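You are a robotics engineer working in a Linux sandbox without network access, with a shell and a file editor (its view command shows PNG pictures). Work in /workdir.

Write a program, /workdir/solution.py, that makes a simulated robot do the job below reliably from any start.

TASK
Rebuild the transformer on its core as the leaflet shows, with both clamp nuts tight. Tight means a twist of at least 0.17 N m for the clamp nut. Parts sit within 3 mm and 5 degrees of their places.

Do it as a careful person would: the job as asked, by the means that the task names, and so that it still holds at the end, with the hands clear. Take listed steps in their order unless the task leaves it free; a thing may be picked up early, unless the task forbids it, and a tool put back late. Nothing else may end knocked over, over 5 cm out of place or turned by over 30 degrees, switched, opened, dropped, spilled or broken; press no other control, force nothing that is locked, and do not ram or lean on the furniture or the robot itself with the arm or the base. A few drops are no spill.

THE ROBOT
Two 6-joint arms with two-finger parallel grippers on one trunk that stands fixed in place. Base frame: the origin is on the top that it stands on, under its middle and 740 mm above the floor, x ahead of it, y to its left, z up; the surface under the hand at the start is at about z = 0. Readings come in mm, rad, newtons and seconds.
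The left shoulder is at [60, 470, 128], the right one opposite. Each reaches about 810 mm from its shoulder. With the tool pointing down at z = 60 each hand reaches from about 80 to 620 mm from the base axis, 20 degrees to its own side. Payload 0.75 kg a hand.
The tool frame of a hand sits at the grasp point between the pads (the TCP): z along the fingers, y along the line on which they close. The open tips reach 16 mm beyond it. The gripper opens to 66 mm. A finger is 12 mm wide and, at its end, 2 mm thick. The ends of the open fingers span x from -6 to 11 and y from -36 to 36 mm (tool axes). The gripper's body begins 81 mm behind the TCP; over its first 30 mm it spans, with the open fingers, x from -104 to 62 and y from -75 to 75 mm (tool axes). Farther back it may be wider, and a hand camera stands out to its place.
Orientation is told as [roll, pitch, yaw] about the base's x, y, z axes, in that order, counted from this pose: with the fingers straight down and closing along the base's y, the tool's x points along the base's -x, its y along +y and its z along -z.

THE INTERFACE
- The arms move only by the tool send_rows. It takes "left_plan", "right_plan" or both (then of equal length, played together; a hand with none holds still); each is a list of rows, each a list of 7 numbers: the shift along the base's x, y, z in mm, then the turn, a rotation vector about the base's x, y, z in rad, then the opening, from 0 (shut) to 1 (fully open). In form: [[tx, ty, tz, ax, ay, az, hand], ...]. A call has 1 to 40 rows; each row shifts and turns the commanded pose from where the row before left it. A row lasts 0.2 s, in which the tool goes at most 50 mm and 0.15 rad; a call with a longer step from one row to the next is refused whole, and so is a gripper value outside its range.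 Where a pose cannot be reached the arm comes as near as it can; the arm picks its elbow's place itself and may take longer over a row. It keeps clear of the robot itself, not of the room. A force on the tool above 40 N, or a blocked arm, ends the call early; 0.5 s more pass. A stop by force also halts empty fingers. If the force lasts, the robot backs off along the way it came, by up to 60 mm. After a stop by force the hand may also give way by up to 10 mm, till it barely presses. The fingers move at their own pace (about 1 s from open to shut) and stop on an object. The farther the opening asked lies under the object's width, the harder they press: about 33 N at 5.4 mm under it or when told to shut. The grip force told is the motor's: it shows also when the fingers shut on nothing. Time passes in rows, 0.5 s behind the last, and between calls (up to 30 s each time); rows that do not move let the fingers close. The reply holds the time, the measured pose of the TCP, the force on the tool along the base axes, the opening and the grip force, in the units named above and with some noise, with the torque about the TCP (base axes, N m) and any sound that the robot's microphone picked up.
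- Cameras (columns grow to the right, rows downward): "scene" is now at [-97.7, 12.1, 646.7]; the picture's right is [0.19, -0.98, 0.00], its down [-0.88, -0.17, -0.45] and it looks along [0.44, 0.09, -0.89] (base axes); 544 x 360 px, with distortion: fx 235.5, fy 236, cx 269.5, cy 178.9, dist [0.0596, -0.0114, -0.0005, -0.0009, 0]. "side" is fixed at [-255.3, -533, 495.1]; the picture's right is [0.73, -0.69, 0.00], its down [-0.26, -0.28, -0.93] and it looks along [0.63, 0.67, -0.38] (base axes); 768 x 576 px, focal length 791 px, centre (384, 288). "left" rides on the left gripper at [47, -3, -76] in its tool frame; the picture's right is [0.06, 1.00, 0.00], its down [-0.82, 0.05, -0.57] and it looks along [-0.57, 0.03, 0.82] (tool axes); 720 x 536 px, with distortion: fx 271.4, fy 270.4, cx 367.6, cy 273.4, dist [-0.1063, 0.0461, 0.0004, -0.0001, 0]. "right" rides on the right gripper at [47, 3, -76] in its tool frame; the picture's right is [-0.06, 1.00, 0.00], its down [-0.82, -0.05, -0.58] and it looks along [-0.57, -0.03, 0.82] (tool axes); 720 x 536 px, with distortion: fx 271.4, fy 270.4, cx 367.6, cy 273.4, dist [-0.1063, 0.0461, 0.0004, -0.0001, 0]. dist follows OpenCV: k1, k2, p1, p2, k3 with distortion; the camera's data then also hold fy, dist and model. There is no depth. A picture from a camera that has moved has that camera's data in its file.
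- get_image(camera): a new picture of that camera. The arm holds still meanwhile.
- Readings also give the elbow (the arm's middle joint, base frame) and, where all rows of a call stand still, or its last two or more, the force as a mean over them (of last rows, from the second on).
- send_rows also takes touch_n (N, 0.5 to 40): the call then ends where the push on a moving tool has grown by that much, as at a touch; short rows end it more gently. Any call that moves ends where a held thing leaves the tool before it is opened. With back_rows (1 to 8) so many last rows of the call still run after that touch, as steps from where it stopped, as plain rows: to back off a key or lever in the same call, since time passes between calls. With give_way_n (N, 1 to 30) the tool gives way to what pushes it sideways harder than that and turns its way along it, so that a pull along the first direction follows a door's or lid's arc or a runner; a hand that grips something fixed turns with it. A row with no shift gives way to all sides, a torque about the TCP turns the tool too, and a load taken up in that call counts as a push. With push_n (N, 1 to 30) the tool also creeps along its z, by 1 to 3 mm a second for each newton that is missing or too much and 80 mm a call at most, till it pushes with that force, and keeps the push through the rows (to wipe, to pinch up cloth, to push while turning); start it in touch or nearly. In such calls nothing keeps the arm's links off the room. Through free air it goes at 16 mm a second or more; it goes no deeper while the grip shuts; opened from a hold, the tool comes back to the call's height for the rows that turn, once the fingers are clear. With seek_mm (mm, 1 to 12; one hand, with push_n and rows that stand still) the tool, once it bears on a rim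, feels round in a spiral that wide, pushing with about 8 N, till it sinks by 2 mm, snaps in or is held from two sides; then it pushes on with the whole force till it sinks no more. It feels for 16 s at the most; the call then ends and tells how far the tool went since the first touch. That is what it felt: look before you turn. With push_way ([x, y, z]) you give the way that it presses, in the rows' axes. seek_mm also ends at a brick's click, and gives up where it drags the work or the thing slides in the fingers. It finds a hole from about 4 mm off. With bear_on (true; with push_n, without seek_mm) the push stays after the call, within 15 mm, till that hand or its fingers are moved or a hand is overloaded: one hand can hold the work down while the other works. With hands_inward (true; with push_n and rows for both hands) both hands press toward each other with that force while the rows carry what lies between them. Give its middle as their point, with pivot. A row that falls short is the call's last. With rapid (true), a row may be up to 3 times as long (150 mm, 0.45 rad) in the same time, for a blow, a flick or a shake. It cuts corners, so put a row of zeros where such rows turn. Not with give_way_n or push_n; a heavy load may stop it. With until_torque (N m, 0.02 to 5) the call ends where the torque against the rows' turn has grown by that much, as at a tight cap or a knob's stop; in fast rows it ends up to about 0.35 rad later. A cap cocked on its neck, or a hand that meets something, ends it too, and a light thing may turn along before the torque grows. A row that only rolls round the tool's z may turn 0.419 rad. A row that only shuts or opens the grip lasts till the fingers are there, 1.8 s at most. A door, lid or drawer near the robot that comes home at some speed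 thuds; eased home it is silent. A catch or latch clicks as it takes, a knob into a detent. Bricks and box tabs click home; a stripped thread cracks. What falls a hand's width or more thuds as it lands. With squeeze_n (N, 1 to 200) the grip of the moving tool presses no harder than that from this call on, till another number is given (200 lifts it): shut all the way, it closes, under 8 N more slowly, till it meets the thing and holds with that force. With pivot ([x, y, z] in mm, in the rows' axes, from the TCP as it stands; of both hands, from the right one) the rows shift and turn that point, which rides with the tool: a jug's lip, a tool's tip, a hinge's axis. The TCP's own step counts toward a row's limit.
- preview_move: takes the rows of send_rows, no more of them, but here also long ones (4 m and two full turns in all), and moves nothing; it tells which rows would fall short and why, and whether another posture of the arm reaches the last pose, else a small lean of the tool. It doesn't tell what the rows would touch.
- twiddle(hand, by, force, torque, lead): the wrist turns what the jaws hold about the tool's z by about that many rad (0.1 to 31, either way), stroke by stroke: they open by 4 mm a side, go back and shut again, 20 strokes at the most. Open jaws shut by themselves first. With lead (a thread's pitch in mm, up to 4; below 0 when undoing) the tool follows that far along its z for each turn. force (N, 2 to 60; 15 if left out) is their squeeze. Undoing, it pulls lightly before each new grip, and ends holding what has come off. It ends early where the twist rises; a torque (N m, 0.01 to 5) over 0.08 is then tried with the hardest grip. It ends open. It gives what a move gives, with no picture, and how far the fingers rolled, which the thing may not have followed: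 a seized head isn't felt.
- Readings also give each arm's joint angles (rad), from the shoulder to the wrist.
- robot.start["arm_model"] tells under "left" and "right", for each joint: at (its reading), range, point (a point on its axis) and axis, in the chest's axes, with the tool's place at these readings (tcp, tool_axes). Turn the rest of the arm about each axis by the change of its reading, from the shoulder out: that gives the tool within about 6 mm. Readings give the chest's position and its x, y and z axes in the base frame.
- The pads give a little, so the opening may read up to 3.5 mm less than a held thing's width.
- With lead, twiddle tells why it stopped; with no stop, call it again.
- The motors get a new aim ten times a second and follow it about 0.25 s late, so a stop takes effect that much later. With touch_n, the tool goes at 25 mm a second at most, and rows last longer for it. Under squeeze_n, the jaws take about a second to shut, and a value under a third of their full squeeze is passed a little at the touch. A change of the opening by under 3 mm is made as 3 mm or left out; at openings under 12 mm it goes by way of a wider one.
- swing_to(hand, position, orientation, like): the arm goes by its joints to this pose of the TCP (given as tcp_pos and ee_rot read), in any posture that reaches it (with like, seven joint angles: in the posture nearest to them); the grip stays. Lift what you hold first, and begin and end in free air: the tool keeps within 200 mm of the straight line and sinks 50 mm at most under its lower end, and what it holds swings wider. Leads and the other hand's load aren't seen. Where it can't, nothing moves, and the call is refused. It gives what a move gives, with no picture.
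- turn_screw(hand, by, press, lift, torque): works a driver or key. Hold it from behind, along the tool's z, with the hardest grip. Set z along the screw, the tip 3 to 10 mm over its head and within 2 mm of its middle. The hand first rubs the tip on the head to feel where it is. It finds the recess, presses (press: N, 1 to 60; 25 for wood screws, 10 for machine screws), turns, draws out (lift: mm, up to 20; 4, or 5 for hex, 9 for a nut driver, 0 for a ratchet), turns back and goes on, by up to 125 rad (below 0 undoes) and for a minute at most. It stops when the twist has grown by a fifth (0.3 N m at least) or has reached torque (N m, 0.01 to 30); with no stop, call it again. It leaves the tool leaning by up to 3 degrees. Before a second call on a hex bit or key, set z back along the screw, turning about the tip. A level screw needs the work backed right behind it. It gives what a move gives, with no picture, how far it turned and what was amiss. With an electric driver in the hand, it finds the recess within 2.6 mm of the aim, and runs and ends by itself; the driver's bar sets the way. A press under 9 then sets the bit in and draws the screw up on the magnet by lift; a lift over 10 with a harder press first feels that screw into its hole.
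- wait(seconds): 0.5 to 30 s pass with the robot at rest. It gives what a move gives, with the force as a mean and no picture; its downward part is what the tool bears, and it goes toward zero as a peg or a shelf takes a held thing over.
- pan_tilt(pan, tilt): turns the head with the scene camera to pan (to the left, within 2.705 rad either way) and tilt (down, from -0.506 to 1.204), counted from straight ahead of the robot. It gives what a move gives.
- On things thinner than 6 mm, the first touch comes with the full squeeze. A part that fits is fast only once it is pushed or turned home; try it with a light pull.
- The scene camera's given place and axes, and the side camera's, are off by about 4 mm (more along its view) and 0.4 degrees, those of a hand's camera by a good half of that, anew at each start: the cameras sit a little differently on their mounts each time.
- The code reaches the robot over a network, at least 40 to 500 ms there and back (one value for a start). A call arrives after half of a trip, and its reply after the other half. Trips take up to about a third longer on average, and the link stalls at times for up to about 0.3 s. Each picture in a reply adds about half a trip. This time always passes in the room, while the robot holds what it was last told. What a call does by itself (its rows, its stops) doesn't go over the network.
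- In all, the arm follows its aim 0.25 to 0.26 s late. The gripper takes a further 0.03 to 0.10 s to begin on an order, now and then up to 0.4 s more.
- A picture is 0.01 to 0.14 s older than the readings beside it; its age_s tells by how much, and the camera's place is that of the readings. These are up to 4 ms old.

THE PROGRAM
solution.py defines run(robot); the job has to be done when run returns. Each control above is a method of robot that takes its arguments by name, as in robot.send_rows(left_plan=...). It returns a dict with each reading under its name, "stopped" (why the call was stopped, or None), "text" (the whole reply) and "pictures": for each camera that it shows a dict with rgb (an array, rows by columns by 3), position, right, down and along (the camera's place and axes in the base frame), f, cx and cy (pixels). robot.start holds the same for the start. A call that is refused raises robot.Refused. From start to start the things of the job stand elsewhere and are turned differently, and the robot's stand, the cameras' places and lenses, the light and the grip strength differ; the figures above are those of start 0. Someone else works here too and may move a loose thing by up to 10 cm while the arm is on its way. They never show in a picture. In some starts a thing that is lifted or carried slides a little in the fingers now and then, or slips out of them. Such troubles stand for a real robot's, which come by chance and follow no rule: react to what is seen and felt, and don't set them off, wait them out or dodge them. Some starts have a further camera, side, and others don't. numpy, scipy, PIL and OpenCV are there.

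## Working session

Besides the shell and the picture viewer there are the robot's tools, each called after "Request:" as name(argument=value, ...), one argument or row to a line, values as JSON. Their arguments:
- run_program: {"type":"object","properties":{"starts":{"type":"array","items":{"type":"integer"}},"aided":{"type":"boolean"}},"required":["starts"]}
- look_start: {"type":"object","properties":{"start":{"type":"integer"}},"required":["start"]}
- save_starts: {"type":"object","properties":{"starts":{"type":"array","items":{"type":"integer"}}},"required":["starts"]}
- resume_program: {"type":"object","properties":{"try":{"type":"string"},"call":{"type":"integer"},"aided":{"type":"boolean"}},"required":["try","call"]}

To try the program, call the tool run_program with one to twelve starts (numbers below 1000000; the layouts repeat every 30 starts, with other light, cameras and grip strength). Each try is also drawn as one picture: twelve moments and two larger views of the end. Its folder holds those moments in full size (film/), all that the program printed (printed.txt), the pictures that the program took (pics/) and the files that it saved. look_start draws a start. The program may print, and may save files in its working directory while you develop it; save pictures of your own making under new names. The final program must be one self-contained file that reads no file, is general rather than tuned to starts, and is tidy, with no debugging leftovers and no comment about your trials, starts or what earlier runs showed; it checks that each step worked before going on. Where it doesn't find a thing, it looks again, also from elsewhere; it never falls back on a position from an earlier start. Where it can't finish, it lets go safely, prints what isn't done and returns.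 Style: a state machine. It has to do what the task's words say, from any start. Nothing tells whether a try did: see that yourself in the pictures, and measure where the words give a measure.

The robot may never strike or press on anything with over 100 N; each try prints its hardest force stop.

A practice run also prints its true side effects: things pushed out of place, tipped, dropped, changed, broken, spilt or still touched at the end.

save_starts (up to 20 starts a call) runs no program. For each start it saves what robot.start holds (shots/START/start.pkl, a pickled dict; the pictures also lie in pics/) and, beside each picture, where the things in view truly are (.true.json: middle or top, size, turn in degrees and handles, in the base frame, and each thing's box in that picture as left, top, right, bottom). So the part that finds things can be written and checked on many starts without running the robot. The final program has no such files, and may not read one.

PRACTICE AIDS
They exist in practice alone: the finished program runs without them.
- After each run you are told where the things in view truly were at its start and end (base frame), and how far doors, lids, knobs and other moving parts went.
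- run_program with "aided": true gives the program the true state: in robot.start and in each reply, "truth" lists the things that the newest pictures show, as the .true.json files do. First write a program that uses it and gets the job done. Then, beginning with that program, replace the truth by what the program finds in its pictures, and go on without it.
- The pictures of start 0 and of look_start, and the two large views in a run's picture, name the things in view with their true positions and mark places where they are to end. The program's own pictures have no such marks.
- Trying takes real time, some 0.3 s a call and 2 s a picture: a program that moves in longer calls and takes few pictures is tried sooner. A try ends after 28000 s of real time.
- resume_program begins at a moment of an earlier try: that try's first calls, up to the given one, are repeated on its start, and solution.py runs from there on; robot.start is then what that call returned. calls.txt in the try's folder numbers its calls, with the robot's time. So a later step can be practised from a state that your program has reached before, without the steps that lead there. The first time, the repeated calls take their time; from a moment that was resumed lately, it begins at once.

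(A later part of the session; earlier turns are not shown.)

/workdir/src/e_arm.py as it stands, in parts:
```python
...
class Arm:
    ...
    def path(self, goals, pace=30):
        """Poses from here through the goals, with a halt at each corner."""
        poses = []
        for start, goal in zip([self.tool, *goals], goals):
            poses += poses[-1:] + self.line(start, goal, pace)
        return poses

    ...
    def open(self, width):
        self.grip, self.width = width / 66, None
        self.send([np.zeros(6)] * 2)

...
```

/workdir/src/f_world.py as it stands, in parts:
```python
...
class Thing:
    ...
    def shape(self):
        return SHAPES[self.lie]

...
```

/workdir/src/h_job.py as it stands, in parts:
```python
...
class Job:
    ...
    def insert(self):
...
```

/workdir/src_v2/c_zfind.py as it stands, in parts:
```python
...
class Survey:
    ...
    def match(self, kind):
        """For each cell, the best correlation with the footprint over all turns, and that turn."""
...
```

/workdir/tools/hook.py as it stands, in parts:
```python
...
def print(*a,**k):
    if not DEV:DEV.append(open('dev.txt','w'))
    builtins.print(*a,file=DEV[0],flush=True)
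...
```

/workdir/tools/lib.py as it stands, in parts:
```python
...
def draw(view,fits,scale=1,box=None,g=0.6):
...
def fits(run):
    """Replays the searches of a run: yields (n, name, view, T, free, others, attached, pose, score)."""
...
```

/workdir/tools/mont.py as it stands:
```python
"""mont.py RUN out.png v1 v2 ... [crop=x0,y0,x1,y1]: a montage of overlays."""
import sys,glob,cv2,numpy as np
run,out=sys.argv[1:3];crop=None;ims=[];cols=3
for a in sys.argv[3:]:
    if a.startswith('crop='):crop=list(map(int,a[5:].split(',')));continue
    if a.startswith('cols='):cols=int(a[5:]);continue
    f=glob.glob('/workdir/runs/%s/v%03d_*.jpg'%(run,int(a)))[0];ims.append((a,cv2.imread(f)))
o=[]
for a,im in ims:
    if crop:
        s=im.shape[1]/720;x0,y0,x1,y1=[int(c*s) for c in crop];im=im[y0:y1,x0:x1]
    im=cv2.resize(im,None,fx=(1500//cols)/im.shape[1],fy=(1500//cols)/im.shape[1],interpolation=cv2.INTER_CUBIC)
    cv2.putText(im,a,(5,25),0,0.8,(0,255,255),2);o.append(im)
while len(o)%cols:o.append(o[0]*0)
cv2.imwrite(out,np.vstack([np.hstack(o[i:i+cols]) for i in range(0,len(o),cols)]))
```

View /tmp/m.png

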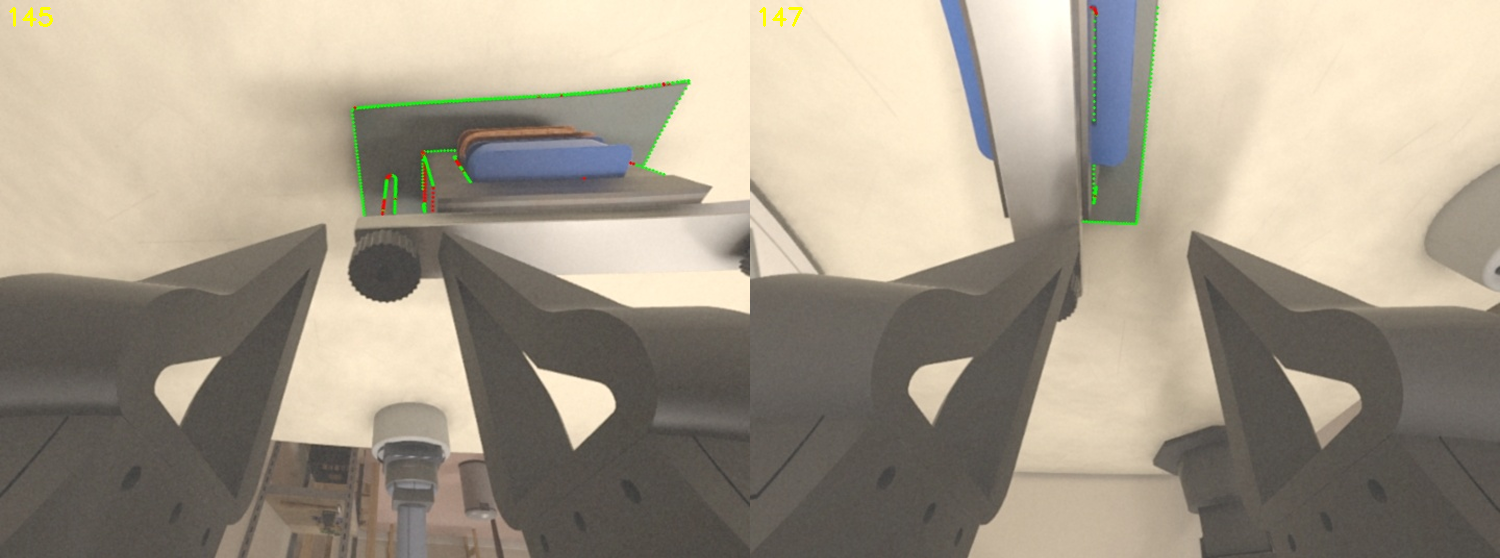

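```bash
cd /workdir && sed -n 298,372p runs/033_start14/dev.txt | cut -c1-170
```

```text
    judge taped winding True [ 0.4 -0.4  0. ]
== PLAN call 256 402s t=368 
== TAKE call 256 402s t=368 ('left', 'yoke', '', array([ 99., 213.]), 'lean 0', 'seat', '0.0')
    move [ 99 213  84] err [ 0.7 -0.2 -1.4  0.  -0.2 -0.1] F [ 1 -1  4] 
    v082 c258 yoke s0.34 n170 chi1 [ 1.2  3.5 -0.2  0.  -0.  -2.6]
!! TAKE: the yoke isn't where it was
== RECOVER call 258 407s t=374 
    move [ 98 214 190] err [ 0.9 -0.6  2.1 -8.4 -1.3  0.2] F [-1  4 -5] 
== SURVEY call 261 410s t=379 
    move [330 451 230] err [ 2.2 -0.1 -2.2  0.   0.3 -0. ] F [ 0 -1 -3] 
== PLAN call 263 416s t=382 
== TAKE call 263 416s t=382 ('left', 'yoke', '', array([ 98., 212.]), 'lean 0', 'seat', '0.0')
    move [ 98 212  84] err [-0.1  1.6  0.8  0.2  0.  -0.2] F [ 0 -1  3] 
    v083 c265 yoke s0.35 n170 chi2 [ 2.5  4.1 -0.2  0.  -0.  -2.8]
!! TAKE: the yoke isn't where it was
== RECOVER call 265 421s t=389 
    move [ 97 211 190] err [ 0.2 -3.   3.1 -8.4 -1.2 -0.1] F [-1  1 -4] 
== SURVEY call 268 423s t=393 
    move [330 451 230] err [ 0.4  0.6 -0.9  0.1  0.4  0.1] F [ 2  0 -4] 
== PLAN call 270 430s t=397 
== IDENTIFY call 270 430s t=397 
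    move [ 98 212  75] err [-4.1  2.6 -0.7 -0.   0.1 -0.3] F [ 0 -1  3] 
    v084 c272 yoke s0.44 n170 chi1 [ 2.5  3.6  0.   0.   0.  -2.8]
    v085 c272 yoke on edge s0.45 n153 chi1 [ 3.9  4.   0.   0.   0.  -2.8]
    lies [(np.float64(0.45), 'yoke on edge', [101.4, 216.5, 0.0], 80), (np.float64(0.44), 'yoke', [100.0, 216.1, 0.0], 80)]
    move [ 66 217  75] err [ 0.5  0.   0.5  0.1 -0.   0.3] F [ 1 -6 -1] 
    v086 c274 yoke on edge s0.50 n181 chi22 [-4.4  1.1 -0.6  0.   0.   0. ]
    v087 c274 yoke s0.81 n203 chi1 [ 0.   0.2 -0.4  0.   0.  -0.1]
    lies [(np.float64(1.24), 'yoke', [100.0, 216.4, -0.4], 80), (np.float64(0.86), 'yoke on edge', [97.0, 217.6, -0.6], 80)]
    move [133 228  75] err [ 2.4 -0.  -0.5 -0.1 -0.1 -0. ] F [ 0 -3 -1] 
    v088 c276 yoke s0.51 n209 chi1 [ 0.4 -0.5 -0.1  0.   0.   0.1]
    v089 c276 yoke on edge s0.43 n199 chi29 [ 5.2 -0.1 -0.6  0.   0.   0.1]
    lies [(np.float64(1.75), 'yoke', [100.4, 215.8, -0.5], 80), (np.float64(1.17), 'yoke on edge', [102.3, 217.5, -1.2], 80)]
== PLAN call 276 445s t=414 
== TAKE call 276 446s t=414 ('left', 'yoke', '', array([100., 216.]), 'lean 0', 'seat', '0.0')
    move [100 216  84] err [-1.2 -0.4 -0.1  0.2 -0.1 -0.3] F [ 1 -1 -3] 
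    v090 c278 yoke s0.40 n170 chi0 [-0.2  0.3 -0.2  0.  -0.   0.1]
    move [100 216  44] err [-0.3  1.5 -0.9  0.1  0.2  0.2] F [ 1 -1  4] 
    v091 c280 yoke s0.46 n170 chi0 [ 0.2  0.1 -0.2  0.  -0.  -0. ]
    move [100 216  38] err [ 0.3 -0.1  1.5 -0.2 -0.2  0.2] F [-1 -1  3] 
    move [100 216  25] err [-1.8  0.4 -1.   0.1  0.2 -0.2] F [0 0 4] 
    nudge True 1 calls [-0.53  0.18 -0.14] [-0.2  0.2  0. ]
    closed 31.7 32.9
== CARRY call 284 455s t=424 
    move [344  24 142] err [ 1.7  1.4 -0.7 -0.2 -0.2  0.2] F [  7 -12  -1] 
    v092 c286 core s0.62 n87 chi1 [-0.5  1.  -0.   0.  -0.  -0. ]
    v093 c286 yoke s0.78 n147 chi0 [-0.  -0.2 -0.4 -0.6 -0.3  0.1]
    part vs seat [-1.7  2.1 49.6  0.1  0.4 -0. ]
    move [343  25 107] err [0.7 0.2 0.7 0.1 0.1 0. ] F [-2  1 -2] 
== ALIGN call 287 463s t=431 
    v094 c288 core s0.76 n145 chi0 [ 0.5 -0.2  0.1 -0.  -0.   0.1]
    v095 c288 yoke s0.70 n147 chi0 [-0.   0.1  0.3  0.3  0.1  0. ]
    part vs seat [ 0.6  1.1 13.5 -0.  -0.2 -0.1]
    move [344  25 100] err [-0.5 -0.   0.1 -0.2 -0.1  0.2] F [ 0 -2  0] 
    nudge True 1 calls [-0.15 -0.43 -0.76] [-0.2 -0.1  0.2]
    v096 c291 core s0.69 n169 chi0 [-0.  -0.3  0.  -0.  -0.  -0. ]
    v097 c291 yoke s0.70 n147 chi0 [ 0.   0.   0.1  0.1  0.  -0. ]
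    part vs seat [ 0.5 -0.6  4.9 -0.  -0.4 -0.1]
== INSERT call 291 468s t=434 
    nudge True 3 calls [0.08 0.3  1.27] [-0.2 -0.   0.2]
    dip 1.1 [-0.2  0.2  2.5 -0.1 -0.3 -0.1] F [-4  6 -4]
    nudge True 0 calls [ 0.15  0.24 -0.  ] [-0.3 -0.   0.1]
    dip 0.8 [-0.2  0.2  1.7 -0.1 -0.3 -0.1] F [-2  2 -2]
    nudge True 0 calls [ 0.07  0.3  -0.  ] [-0.3 -0.   0.1]
    dip 1.2 [-0.6  0.3  0.5 -0.1 -0.5 -0.1] F [-7 10 -2]
    dip -0.0 [-0.7  0.1  0.5 -0.1 -0.5 -0.1] F [-7 10  1]
    dip 0.3 [-0.6  0.1  0.3 -0.  -0.6 -0.1] F [-6 10  2]
    nudge True 2 calls [0.44 0.62 0.01] [-0.6 -0.4  0.4]
    move [343  24 133] err [-1.   1.8 -0.3  0.1  0.1  0. ] F [ 2 -1 -5] 
== CHECK call 304 483s t=450 
    v098 c305 core s0.74 n219 chi0 [-0.1  0.  -0.2  0.  -0.   0. ]
    v099 c305 yoke s0.69 n170 chi1 [-0.5 -1.1  0.5  0.2  0.  -0.6]
    judge yoke True [-0.8  0.9  0. ]
== PLAN call 305 485s t=450 
== TAKE call 305 485s t=450 ('left', 'clamp bar', '', array([119.,  45.]), 'lean 0', 'seat', '0.3')
```

```bash
cd /workdir && python tools/mont.py 033_start14 /tmp/m.png 82 84 87 90 91 99 crop=160,80,560,380
```

```text
(no output)
```

View /tmp/m.png

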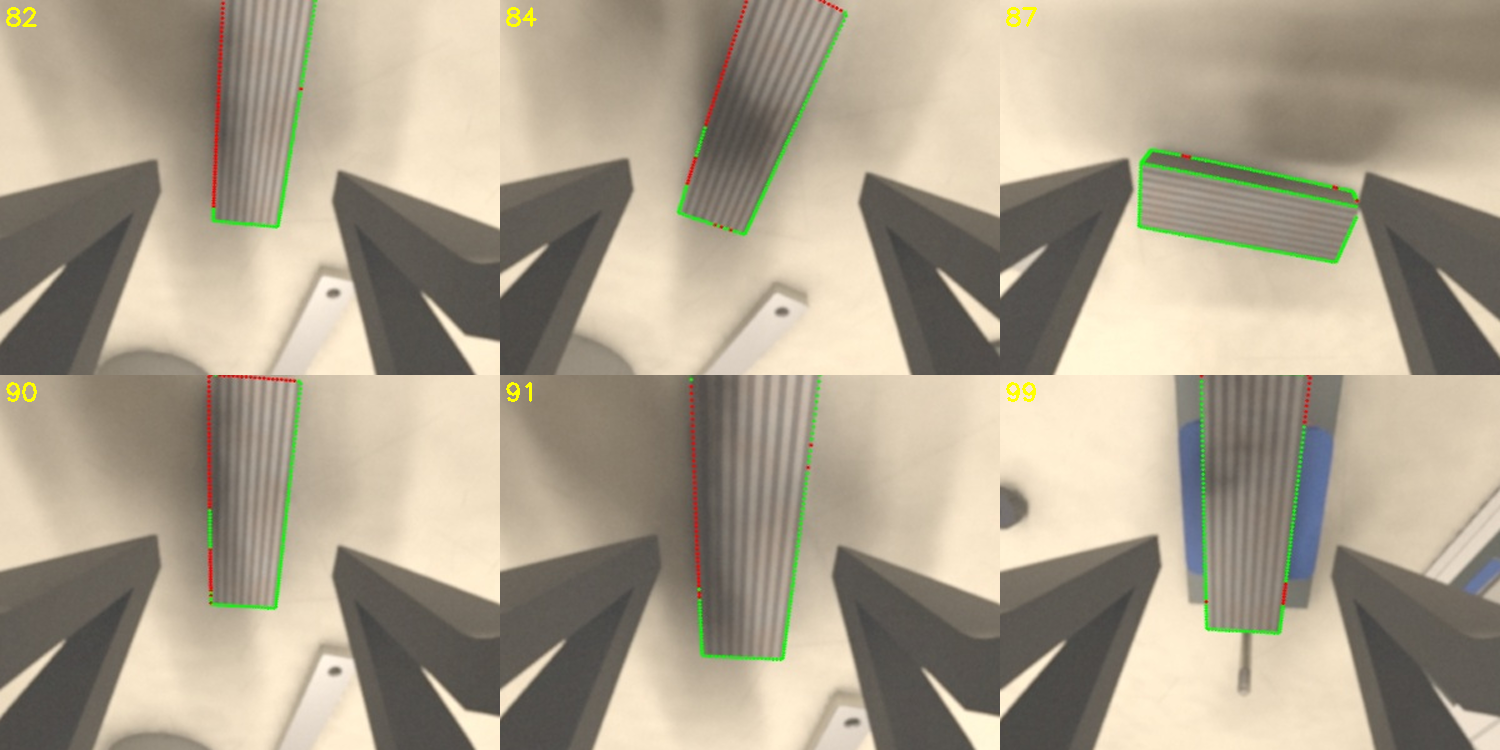

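```bash
cd /workdir && cat > tools/t61.py <<'EOF'
import sys,glob,re,collections
import numpy as np
S=collections.defaultdict(list)
for f in sorted(glob.glob('/workdir/runs/0[23][0-9]_start*/dev.txt')):
    if int(f.split('/')[3][:3])<26:continue
    st=None
    for l in open(f):
        if l.startswith('=='):st=l.split()[1]
        m=re.match(r'\s+v(\d+) c(\d+) (.*) s([\d.]+) n(\d+) chi(\d+)',l)
        if m and st in('TAKE','CARRY','ALIGN','CHECK','SET_DOWN','INSERT','RUN_NUT','TIGHTEN'):
            S[(m[3],{'CARRY':'hand','ALIGN':'hand','SET_DOWN':'hand','INSERT':'hand','TIGHTEN':'RUN_NUT'}.get(st,st))].append((float(m[4]),f.split('/')[3]+':'+m[1]))
for k in sorted(S):
    v=sorted(S[k]);print(k,len(v),'median %.2f'%v[len(v)//2][0],' '.join('%.2f(%s)'%(a,b.replace('_start','_')) for a,b in v[:7]))
EOF
python tools/t61.py; cat tools/dev.py | head -60
```

```text
('bare winding', 'CHECK') 27 median 0.65 0.58(033_3:039) 0.60(033_14:043) 0.60(033_21:038) 0.61(029_3:040) 0.62(027_1:033) 0.63(033_20:037) 0.63(033_24:032)
('bare winding', 'TAKE') 94 median 0.64 0.01(029_18:028) 0.02(033_21:026) 0.02(033_21:027) 0.24(029_9:030) 0.25(027_0:031) 0.26(029_3:028) 0.27(033_14:025)
('bare winding', 'hand') 92 median 0.60 0.47(033_3:030) 0.47(033_3:031) 0.48(029_3:031) 0.49(029_3:032) 0.49(033_3:033) 0.50(029_3:035) 0.50(029_3:036)
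('clamp bar', 'CHECK') 24 median 0.85 0.77(029_12:107) 0.77(029_7:097) 0.78(033_3:098) 0.79(029_8:097) 0.80(029_9:098) 0.83(027_5:100) 0.83(033_20:096)
('clamp bar', 'TAKE') 69 median 0.69 0.22(029_10:089) 0.52(033_3:090) 0.54(033_16:078) 0.56(033_3:089) 0.58(033_14:101) 0.59(029_10:091) 0.59(029_7:088)
('clamp bar', 'hand') 83 median 0.81 0.69(029_8:087) 0.72(033_20:086) 0.73(027_1:088) 0.73(033_21:082) 0.74(033_14:105) 0.74(033_14:107) 0.75(029_10:093)
('core', 'CHECK') 214 median 0.77 0.60(029_12:120) 0.60(029_3:073) 0.60(029_3:074) 0.62(029_3:039) 0.63(029_12:137) 0.63(029_4:068) 0.63(033_14:080)
('core', 'RUN_NUT') 275 median 0.76 0.28(033_6:125) 0.58(033_3:147) 0.60(033_6:166) 0.61(033_3:148) 0.63(033_14:162) 0.63(033_19:112) 0.64(033_6:152)
('core', 'TAKE') 56 median 0.80 0.67(027_0:027) 0.67(029_12:027) 0.69(029_12:028) 0.70(033_6:025) 0.72(029_12:031) 0.73(029_9:026) 0.73(033_3:164)
('core', 'hand') 677 median 0.75 0.57(029_3:071) 0.57(033_14:077) 0.58(029_3:070) 0.59(029_3:067) 0.59(029_3:068) 0.59(029_4:061) 0.59(029_4:065)
('nut', 'CHECK') 59 median 0.77 0.51(033_3:122) 0.60(033_3:161) 0.63(033_13:115) 0.63(033_20:168) 0.63(033_3:179) 0.68(033_19:162) 0.69(033_16:166)
('nut', 'RUN_NUT') 273 median 0.71 0.48(033_3:175) 0.53(033_13:113) 0.53(033_13:164) 0.54(033_13:107) 0.56(033_13:111) 0.56(033_3:157) 0.57(033_13:160)
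('nut', 'TAKE') 152 median 0.72 0.53(033_20:122) 0.55(029_28:091) 0.56(033_6:141) 0.57(029_4:091) 0.57(033_3:099) 0.58(029_10:118) 0.59(029_9:100)
('nut', 'hand') 211 median 0.68 0.52(029_4:098) 0.53(029_4:107) 0.53(033_6:147) 0.54(027_5:108) 0.54(033_14:145) 0.54(033_16:114) 0.55(029_11:107)
('shunt', 'CHECK') 53 median 0.58 0.41(033_3:051) 0.42(029_3:051) 0.45(029_10:050) 0.46(027_2:044) 0.46(033_19:046) 0.47(029_10:063) 0.47(029_12:072)
('shunt', 'TAKE') 168 median 0.67 0.00(029_9:054) 0.03(033_22:032) 0.06(029_8:037) 0.37(027_0:052) 0.38(033_6:046) 0.40(033_6:059) 0.41(033_14:057)
('shunt', 'hand') 215 median 0.68 0.27(033_17:052) 0.34(033_17:053) 0.35(033_17:055) 0.41(029_4:035) 0.41(029_4:036) 0.43(033_3:048) 0.43(033_3:049)
('taped winding', 'CHECK') 26 median 0.78 0.72(029_3:075) 0.72(033_14:081) 0.73(027_0:078) 0.74(029_10:077) 0.74(029_12:086) 0.74(029_8:074) 0.74(029_9:078)
('taped winding', 'TAKE') 119 median 0.71 0.04(027_5:066) 0.27(029_3:063) 0.27(033_16:051) 0.27(033_19:061) 0.27(033_3:063) 0.28(027_5:065) 0.28(029_9:066)
('taped winding', 'hand') 95 median 0.64 0.54(029_3:072) 0.55(033_20:063) 0.55(033_20:067) 0.55(033_3:070) 0.56(033_20:065) 0.56(033_3:068) 0.57(029_3:069)
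('yoke', 'CHECK') 24 median 0.81 0.66(029_4:079) 0.69(033_14:099) 0.75(033_19:089) 0.75(033_3:085) 0.76(033_15:074) 0.77(033_6:099) 0.78(029_8:084)
('yoke', 'TAKE') 100 median 0.44 0.07(027_0:083) 0.07(027_0:094) 0.08(027_0:082) 0.10(027_0:085) 0.17(027_0:095) 0.29(027_0:092) 0.30(027_0:084)
('yoke', 'hand') 81 median 0.81 0.56(029_7:077) 0.70(033_14:095) 0.70(033_14:097) 0.70(033_6:097) 0.71(029_4:075) 0.71(029_4:077) 0.71(033_6:093)
import numpy as np, pickle, os, time
from scipy.spatial.transform import Rotation as Rot
R0=np.diag([-1.,1,-1])
def rmat(rpy): return Rot.from_euler('xyz',rpy).as_matrix()@R0
class Log:
    """Wraps the robot and records every call."""
    def __init__(s,robot,name='log.pkl'):
        s.r=robot;s.start=robot.start;s.Refused=robot.Refused;s.f=open(name,'wb');s.n=0
        pickle.dump(('start',{},robot.start),s.f)
    def note(s,*a): pickle.dump(('note',a,{}),s.f);s.f.flush()
    def __getattr__(s,k):
        fn=getattr(s.r,k)
        def call(**kw):
            r=fn(**kw);s.n+=1
            pickle.dump((k,kw,r),s.f);s.f.flush();return r
        return call
def readlog(run):
    f=open(run if run.endswith('.pkl') else run+'/log.pkl','rb');o=[]
    while True:
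        try:o.append(pickle.load(f))
        except EOFError:return o
def extra(r):
    return [l for l in r['text'].split('\n') if not l.startswith(('left_','right_','chest','head pan','t:')) and 'joints allow' not in l]
class Simple:
    def __init__(s,robot):
        s.r=robot;st=robot.start;s.last=st
        s.cmd={h:[np.array(st[h+'_tcp_pos']),rmat(st[h+'_ee_rot'])] for h in('left','right')}
    def go(s,h,p,R,op=1,step=35,rest=1,**kw):
        p=np.array(p,float)
        if np.ndim(R)==1:R=rmat(R)
        d=p-s.cmd[h][0]; a=Rot.from_matrix(R@s.cmd[h][1].T).as_rotvec()
        n=int(max(1,np.ceil(np.linalg.norm(d)/step),np.ceil(np.linalg.norm(a)/0.14)))
        r=s.r.send_rows(**{h+'_plan':[[*(d/n),*(a/n),op]]*n+[[0]*6+[op]]*rest},**kw)
        s.cmd[h]=[p,R];s.last=r
        e=extra(r)
        if e or r['stopped']:print(h,p,r['stopped'],e)
        return r
class Kin:
    def __init__(s,model):
        k=[0,1,3,4,5,6]
        s.at=np.array(model['at'])[k];s.ax=np.array(model['axis'])[k];s.ax/=np.linalg.norm(s.ax,axis=1)[:,None]
        s.pt=np.array(model['point'])[k]+[0,0,128];s.p0=np.array(model['tcp'])+[0,0,128.]
        u,_,v=np.linalg.svd(np.array(model['tool_axes']).T);s.R0=u@v
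    def fk(s,q,jac=False):
        R=np.eye(3);t=np.zeros(3);A=[];P=[]
        for a,p,d in zip(s.ax,s.pt,q-s.at):
            A.append(R@a);P.append(R@p+t)
            Q=Rot.from_rotvec(a*d).as_matrix();t=t+R@(p-Q@p);R=R@Q
        p=R@s.p0+t;R=R@s.R0
        if jac:
            A=np.array(A);return p,R,np.vstack([np.cross(A,p-np.array(P)).T,A.T])
        return p,R
    def ik(s,p,R,q):
        q=np.array(q,float)
        for i in range(30):
            a,B,J=s.fk(q,True);e=np.r_[p-a,Rot.from_matrix(R@B.T).as_rotvec()]
            d=np.linalg.solve(J,e);q=q+d*min(1,0.3/max(abs(d).max(),1e-9))
            if abs(d).max()<1e-7:break
        return q
def jq(r,h): return np.array(r[h+'_joint angles'])[[0,1,3,4,5,6]]
```

```bash
cd /workdir && cat >> tools/t61.py <<'EOF'
print(' '.join('%.2f(%s)'%(a,b.replace('_start','_')) for a,b in sorted(S[('yoke','TAKE')]) if not b.startswith('027_start0')))
print(' '.join('%.2f(%s)'%(a,b.replace('_start','_')) for a,b in sorted(S[('shunt','hand')])[:40]))
EOF
python tools/t61.py | tail -2; sed -n 1,30p tools/common.py; cat tools/t45.py
```

```text
0.34(033_14:082) 0.35(029_12:087) 0.35(033_14:083) 0.35(033_19:079) 0.36(027_2:079) 0.36(033_19:080) 0.36(033_3:076) 0.37(029_4:070) 0.37(033_16:064) 0.37(033_20:075) 0.38(027_2:081) 0.38(033_19:081) 0.38(033_20:074) 0.39(033_20:071) 0.40(027_2:078) 0.40(029_7:078) 0.40(033_14:090) 0.41(033_15:066) 0.41(033_20:072) 0.42(033_20:070) 0.43(027_2:080) 0.43(029_4:071) 0.44(029_10:078) 0.44(033_15:065) 0.45(029_28:070) 0.45(033_3:077) 0.46(029_11:063) 0.46(029_12:088) 0.46(033_14:091) 0.46(033_22:078) 0.47(029_9:079) 0.47(033_16:065) 0.49(029_12:089) 0.49(029_7:079) 0.49(029_8:075) 0.50(027_5:081) 0.50(029_18:077) 0.51(033_22:070) 0.52(029_11:064) 0.52(029_28:071) 0.52(029_8:076) 0.53(033_13:071)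 0.55(029_10:079) 0.56(029_9:080) 0.56(033_16:067) 0.56(033_16:068) 0.57(029_29:073) 0.57(033_24:073) 0.58(033_15:062) 0.58(033_22:079) 0.59(033_24:074) 0.60(033_22:071) 0.60(033_6:090) 0.61(027_5:082) 0.61(029_18:078) 0.61(033_6:091) 0.62(027_1:076) 0.62(033_15:063) 0.63(033_13:070) 0.63(033_3:073) 0.66(029_7:075) 0.67(027_1:077) 0.67(029_3:076) 0.67(029_3:077) 0.69(029_29:074) 0.69(033_13:067) 0.69(033_21:070) 0.71(033_13:068) 0.72(033_3:074) 0.74(029_7:076) 0.74(033_21:071)
0.27(033_17:052) 0.34(033_17:053) 0.35(033_17:055) 0.41(029_4:035) 0.41(029_4:036) 0.43(033_3:048) 0.43(033_3:049) 0.44(033_17:054) 0.45(033_17:046) 0.46(029_3:048) 0.46(029_3:049) 0.46(033_17:051) 0.46(033_17:056) 0.46(033_19:043) 0.46(033_19:044) 0.47(033_17:045) 0.47(033_17:050) 0.48(033_20:045) 0.49(033_17:048) 0.49(033_20:046) 0.50(029_4:051) 0.50(033_3:045) 0.50(033_3:046) 0.51(029_3:057) 0.51(029_8:058) 0.52(029_10:046) 0.52(029_18:047) 0.52(029_29:046) 0.52(029_7:061) 0.53(027_5:061) 0.53(029_3:046) 0.54(027_0:061) 0.54(027_0:065) 0.54(029_12:070) 0.54(029_3:059) 0.54(033_14:064) 0.54(033_17:049) 0.54(033_3:059) 0.55(029_29:056) 0.55(029_4:049)
import json,pickle,glob,numpy as np,cv2
def load(s): return pickle.load(open(f'/workdir/shots/{s}/start.pkl','rb'))
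def truth(s):
    T={}
    for f in glob.glob(f'/workdir/shots/{s}/pics/*.true.json'):
        for t in json.load(open(f))['things']:
            T[(t['name'],tuple(t['centre']))]=t
    return [t for k,t in sorted(T.items())]
def loadpic(stem):
    p=json.load(open(stem+'.json')); p['rgb']=cv2.imread(stem+'.png')[:,:,::-1].copy()
    for k in('position','right','down','along','dist'):
        if k in p: p[k]=np.array(p[k],float)
    return p
def proj(p,X):
    X=np.asarray(X,float)-p['position']; x=X@p['right'];y=X@p['down'];z=X@p['along']
    x=x/z;y=y/z
    if 'dist' in p:
        k1,k2,p1,p2,k3=p['dist'];r2=x*x+y*y;g=1+k1*r2+k2*r2*r2+k3*r2**3
        x,y=x*g+2*p1*x*y+p2*(r2+2*x*x),y*g+p1*(r2+2*y*y)+2*p2*x*y
    return np.stack([p['f']*x+p['cx'],p.get('fy',p['f'])*y+p['cy']],-1)
def gain(rgb,g=0.7):
    x=rgb.astype(np.float32);x=x/np.percentile(x,98)
    return np.ascontiguousarray((np.clip(x,0,1)**g*255).astype(np.uint8)[:,:,::-1])
def picsof(L):
    o=[];tag=None
    for k,a,r in L:
        if k=='note':tag=a[0]
        elif k=='get_image':o.append((tag,a['camera'],r['pictures'][a['camera']],r))
    return o
import sys; sys.path.insert(0,'/workdir/tools')
from lib import *
np.set_printoptions(suppress=True,linewidth=200,precision=1)
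for run in('027_start2','027_start5','027_start1'):
  for n,name,v,T,free,o,a,P,sc in fits(run):
    if name in('yoke','shunt'):
        f=search(v,SHAPES[name],T,free,o,a)
        if abs(f.score-sc)>0.02 or f.score<0.55:print(run,n,name,round(sc,2),round(f.score,2),(inverse(P)@f.pose)[:3,3])
```

```bash
cd /workdir && cat > tools/t62.py <<'EOF'
import sys; sys.path.insert(0,'/workdir/tools')
from lib import *
np.set_printoptions(suppress=True,linewidth=200,precision=2)
want={'033_start14':[82],'029_start12':[87],'033_start19':[79],'033_start3':[76],'029_start4':[70],'033_start16':[64],'033_start20':[75],'033_start15':[66]}
ims=[]
for run,ns in want.items():
  for n,name,v,T,free,o,a,P,sc in fits(run):
    if n in ns:
        f=Fit(v,SHAPES[name],P,free*0.3,o,a,spans=(2.5,))
        px=f.outline.pixels;c=px.mean(0).astype(int);box=(c[0]-70,max(0,c[1]-95),140,190)
        ims+=[np.hstack([draw(v,[],2.6,box,1),draw(v,[f],2.6,box,1)])];print(run,n,sc,f.score)
cv2.imwrite('/tmp/m.png',np.vstack([np.hstack(ims[i:i+2]) for i in range(0,8,2)])[:1980])
EOF
python tools/t62.py
```

```text
Traceback (most recent call last):
  File "/workdir/tools/t62.py", line 2, in <module>
    from lib import *
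  File "/workdir/tools/lib.py", line 5, in <module>
    from mont import mont
  File "/workdir/tools/mont.py", line 3, in <module>
    run,out=sys.argv[1:3];crop=None;ims=[];cols=3
    ^^^^^^^
ValueError: not enough values to unpack (expected 2, got 0)
```

View /tmp/m.png

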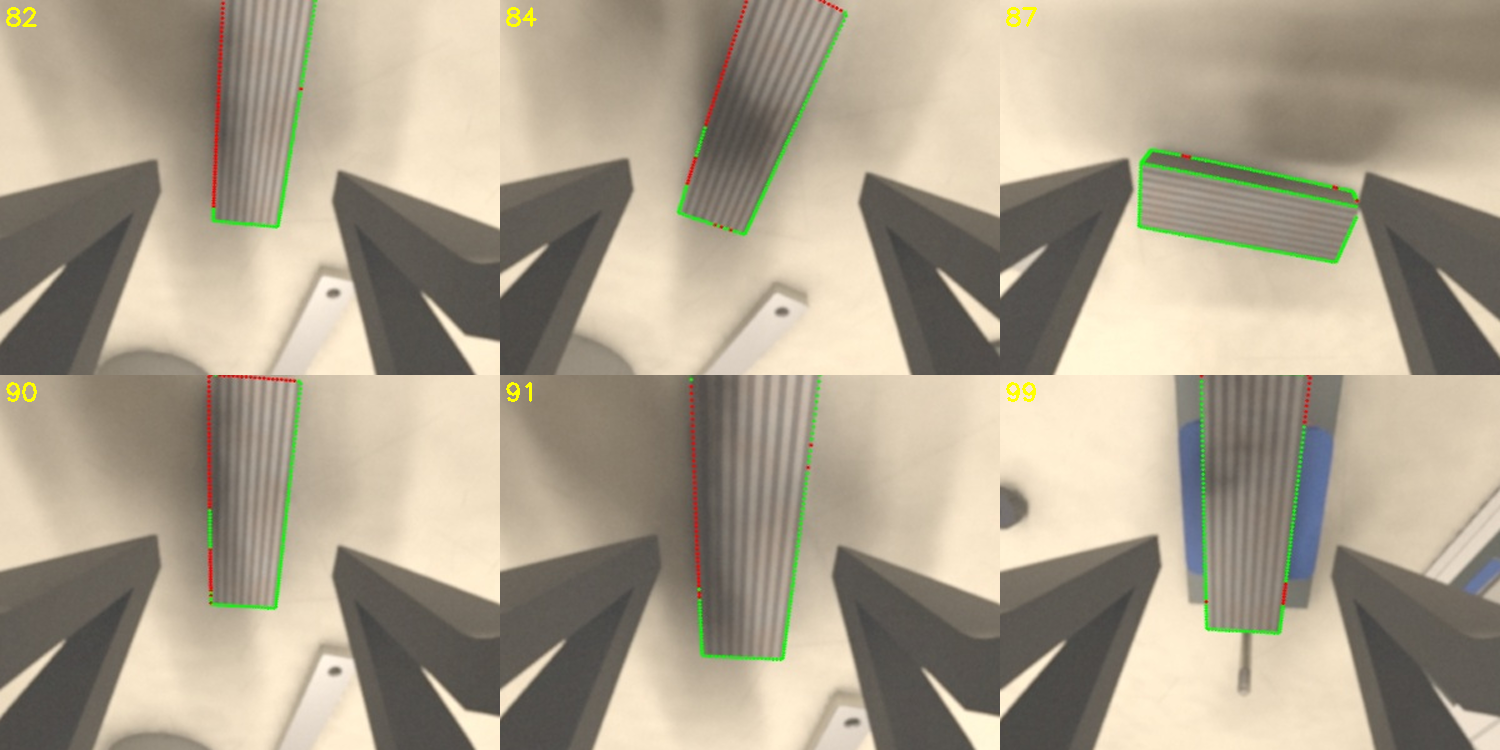

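```bash
cd /workdir && mv tools/mont.py tools/ov.py && cat > tools/mont.py <<'EOF'
import cv2,numpy as np
def mont(ims,out='/tmp/m.png',cols=3,width=1500):
    w=width//cols;ims=[cv2.resize(i,None,fx=w/i.shape[1],fy=w/i.shape[1],interpolation=cv2.INTER_AREA if i.shape[1]>w else cv2.INTER_CUBIC) for i in ims]
    h=max(i.shape[0] for i in ims);ims=[np.pad(i,((0,h-i.shape[0]),(0,w+1-i.shape[1]),(0,0)))[:,:w] for i in ims]
    while len(ims)%cols:ims.append(ims[0]*0)
    cv2.imwrite(out,np.vstack([np.hstack(ims[i:i+cols]) for i in range(0,len(ims),cols)]))
EOF
sed -i 's#^cv2.imwrite.*#mont(ims,cols=4,width=1800)#' tools/t62.py; python tools/t62.py
```

```text
033_start14 82 0.3444032014041192 0.34502766093058723
029_start12 87 0.3533247253028748 0.35192157665439294
033_start19 79 0.3498373835406749 0.3502279348441773
033_start3 76 0.3636743620197659 0.36363945630713196
029_start4 70 0.36885252378358374 0.3711523260541609
033_start16 64 0.3665467185078064 0.368092831692867
033_start20 75 0.37336364549342643 0.3769859700844127
033_start15 66 0.4147744667916083 0.4203251087350004
```

View /tmp/m.png

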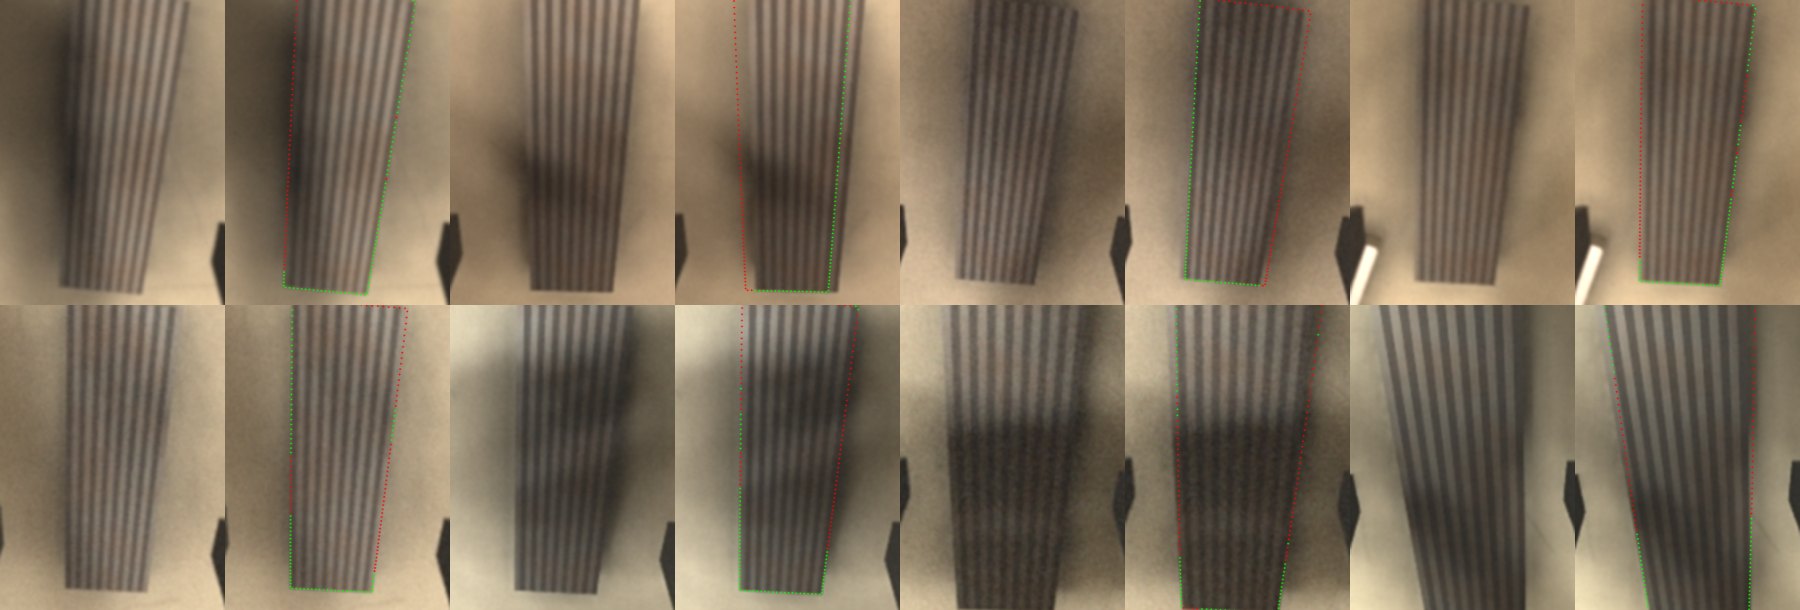

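```bash
cd /workdir && cat > tools/t63.py <<'EOF'
import sys,glob,re,collections
import numpy as np
for f in sorted(glob.glob('/workdir/runs/0[23][0-9]_start*/dev.txt')):
    if int(f.split('/')[3][:3])<26 or '033_start17' in f:continue
    st=None
    for l in open(f):
        if l.startswith('=='):st=l.split()[1]
        m=re.match(r'\s+v(\d+) c(\d+) (.*) s([\d.]+) n(\d+) chi(\d+) \[(.*)\]',l)
        if m and st in('CARRY','ALIGN','SET_DOWN','INSERT') and m[3]!='core':
            d=np.array(m[7].split(),float)
            if np.linalg.norm(d[:3])>1.7 or np.linalg.norm(d[3:])>2.2:print(f.split('/')[3],st,l.strip())
EOF
python tools/t63.py
```

```text
027_start0 ALIGN v046 c94 shunt s0.63 n65 chi3 [ 0.1  1.   2.8 -1.7  0.4  0.1]
027_start1 SET_DOWN v037 c72 shunt s0.87 n68 chi2 [ 0.6 -0.7  2.6  0.7  0.5 -0.1]
027_start1 CARRY v041 c93 shunt s0.79 n66 chi2 [ 0.1  0.3  2.6 -1.6  0.3  0.1]
027_start1 SET_DOWN v051 c130 shunt s0.88 n70 chi2 [ 0.7 -1.3  2.   0.6  0.4 -0.2]
027_start1 CARRY v055 c151 shunt s0.78 n66 chi1 [ 0.   0.   1.9 -1.4  0.3  0.2]
027_start1 CARRY v105 c331 nut s0.73 n51 chi1 [ 0.3 -1.1  1.6 -0.4  0.1 -0. ]
027_start1 SET_DOWN v118 c389 nut s0.75 n53 chi2 [-0.1 -0.7  2.1  0.4  0.   0. ]
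027_start5 SET_DOWN v053 c112 shunt s0.84 n67 chi1 [-0.2 -0.   0.3 -1.5 -2.6 -0.1]
029_start11 ALIGN v058 c148 taped winding s0.68 n225 chi3 [ 0.3 -0.4 -2.9 -1.8 -1.1 -0. ]
029_start11 CARRY v066 c176 yoke s0.87 n151 chi3 [-0.2  0.1 -3.3  1.4  0.8 -0. ]
029_start12 SET_DOWN v047 c102 shunt s0.84 n67 chi1 [-0.4  0.1 -0.  -1.4 -2.4 -0. ]
029_start12 CARRY v053 c140 shunt s0.74 n65 chi1 [-0.  -0.2  1.7 -0.7  0.2  0.2]
029_start28 ALIGN v038 c85 shunt s0.67 n69 chi4 [-0.1  0.9  3.3 -2.4 -0.4 -0. ]
029_start28 ALIGN v040 c94 shunt s0.62 n70 chi1 [-0.   0.  -1.7  2.4  0.4  0.1]
029_start28 CARRY v083 c271 clamp bar s0.81 n208 chi1 [-0.3  1.6 -1.3 -0.3 -0.   0.2]
029_start29 CARRY v052 c132 shunt s0.74 n64 chi2 [ 0.2  0.1  2.7  0.1 -0.2 -0.2]
029_start29 CARRY v087 c251 clamp bar s0.79 n222 chi1 [-0.7 -0.  -2.   0.2 -1.  -0.2]
029_start3 ALIGN v057 c114 shunt s0.51 n65 chi3 [-0.9  0.1  3.2  0.  -1.8  0. ]
029_start3 ALIGN v059 c117 shunt s0.54 n68 chi1 [ 0.2  0.3 -1.7 -0.   1.3 -0. ]
029_start3 SET_DOWN v078 c199 yoke s0.80 n147 chi1 [ 0.4 -0.5  0.1 -2.7 -1.3 -0.2]
029_start4 CARRY v033 c90 shunt s0.74 n66 chi2 [ 1.3 -0.5  2.6 -0.3 -0.9 -0.3]
029_start4 ALIGN v036 c92 shunt s0.41 n64 chi1 [-1.4  0.7  3.8 -0.3 -1.1 -0.2]
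029_start4 CARRY v047 c139 shunt s0.70 n66 chi1 [ 0.3  0.   1.7 -0.6 -1.2  0. ]
029_start4 CARRY v111 c344 nut s0.72 n51 chi2 [-0.1 -0.6  2.  -0.   0.2 -0. ]
029_start7 SET_DOWN v100 c326 nut s0.64 n51 chi5 [-0.8  1.1  3.  -0.1 -0.4 -0. ]
029_start7 SET_DOWN v117 c393 nut s0.74 n53 chi1 [ 0.3 -0.2  1.7  0.3 -0.2  0. ]
029_start8 SET_DOWN v064 c183 taped winding s0.67 n225 chi1 [0.  1.8 0.7 0.3 0.4 0. ]
029_start8 SET_DOWN v087 c285 clamp bar s0.69 n199 chi1 [ 0.6 -0.8 -1.6  0.2  0.1 -0.2]
029_start8 CARRY v091 c310 clamp bar s0.83 n216 chi1 [-0.1 -0.8 -2.  -0.1  0.  -0.3]
029_start9 CARRY v058 c172 shunt s0.75 n65 chi2 [-0.3 -1.   2.2 -0.8  0.5  0.1]
029_start9 SET_DOWN v068 c214 taped winding s0.65 n221 chi1 [ 0.2  2.   1.   0.9 -0.1 -0. ]
029_start9 CARRY v082 c268 yoke s0.79 n149 chi3 [ 0.5  0.9 -3.3  0.1  0.1 -0.1]
029_start9 CARRY v092 c305 clamp bar s0.80 n215 chi1 [ 0.3  0.3 -2.  -0.2  0.  -0.1]
033_start13 CARRY v083 c277 clamp bar s0.80 n208 chi1 [-0.6  2.1 -0.9  0.2  0.1  0.3]
033_start15 ALIGN v085 c297 clamp bar s0.82 n212 chi2 [ 0.8  0.3 -2.4 -0.3  0.8  0.1]
033_start15 CARRY v091 c320 nut s0.80 n53 chi1 [ 0.5  2.1  0.4  0.8 -0.1 -0. ]
033_start16 SET_DOWN v019 c32 bare winding s0.61 n224 chi1 [ 1.6 -0.1  1.6  0.1 -0.3  0.1]
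033_start19 CARRY v039 c124 shunt s0.80 n65 chi1 [ 0.5  0.   1.8 -0.1 -0.3  0.2]
033_start19 SET_DOWN v049 c161 shunt s0.89 n65 chi1 [ 0.8  0.   2.1 -0.1 -0.5  0.1]
033_start19 SET_DOWN v068 c239 taped winding s0.71 n216 chi3 [ 0.   0.2 -3.  -1.5  1.   0.1]
033_start19 CARRY v072 c258 taped winding s0.61 n225 chi5 [-0.7 -0.1 -4.1 -0.2  2.   0. ]
033_start19 CARRY v083 c291 yoke s0.85 n161 chi6 [-0.4 -0.1 -4.7  0.1  1.5  0.1]
033_start19 CARRY v093 c319 clamp bar s0.80 n218 chi1 [-0.9 -0.1 -1.6  0.   0.1 -0.1]
033_start19 SET_DOWN v126 c434 nut s0.55 n52 chi2 [-0.2 -0.1 -2.8 -1.8  1.   0. ]
033_start20 ALIGN v054 c112 shunt s0.63 n68 chi3 [-0.8  0.1  3.   0.1 -2.2 -0. ]
033_start21 SET_DOWN v082 c226 clamp bar s0.73 n193 chi1 [-0.2 -0.2 -1.7 -0.5  0.3 -0.2]
033_start22 SET_DOWN v045 c107 shunt s0.79 n65 chi1 [ 0.7 -0.7  1.6 -0.5 -0.4 -0.1]
033_start22 SET_DOWN v090 c262 clamp bar s0.83 n189 chi1 [-0.   0.8  1.6  1.2 -0.1  0. ]
033_start22 CARRY v094 c280 clamp bar s0.81 n200 chi2 [-0.6 -1.   2.1 -0.7  0.4 -0.4]
033_start24 SET_DOWN v048 c128 shunt s0.62 n65 chi1 [-0.7 -1.   1.6 -1.1  0.5 -0.3]
033_start24 CARRY v052 c147 shunt s0.83 n64 chi1 [ 0.1 -0.7  1.7 -0.8 -0.1 -0. ]
033_start3 ALIGN v057 c119 shunt s0.59 n66 chi1 [-0.5  0.3  1.6  0.  -0.7  0.1]
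033_start3 CARRY v092 c243 clamp bar s0.76 n214 chi1 [ 1.   0.1 -1.5 -0.  -0.7  0.1]
033_start3 CARRY v102 c280 nut s0.74 n52 chi1 [ 0.6 -0.8 -1.7  0.1  0.   0. ]
033_start6 SET_DOWN v102 c328 clamp bar s0.80 n210 chi1 [ 1.1  0.  -1.4 -0.1  1.   0.1]
```

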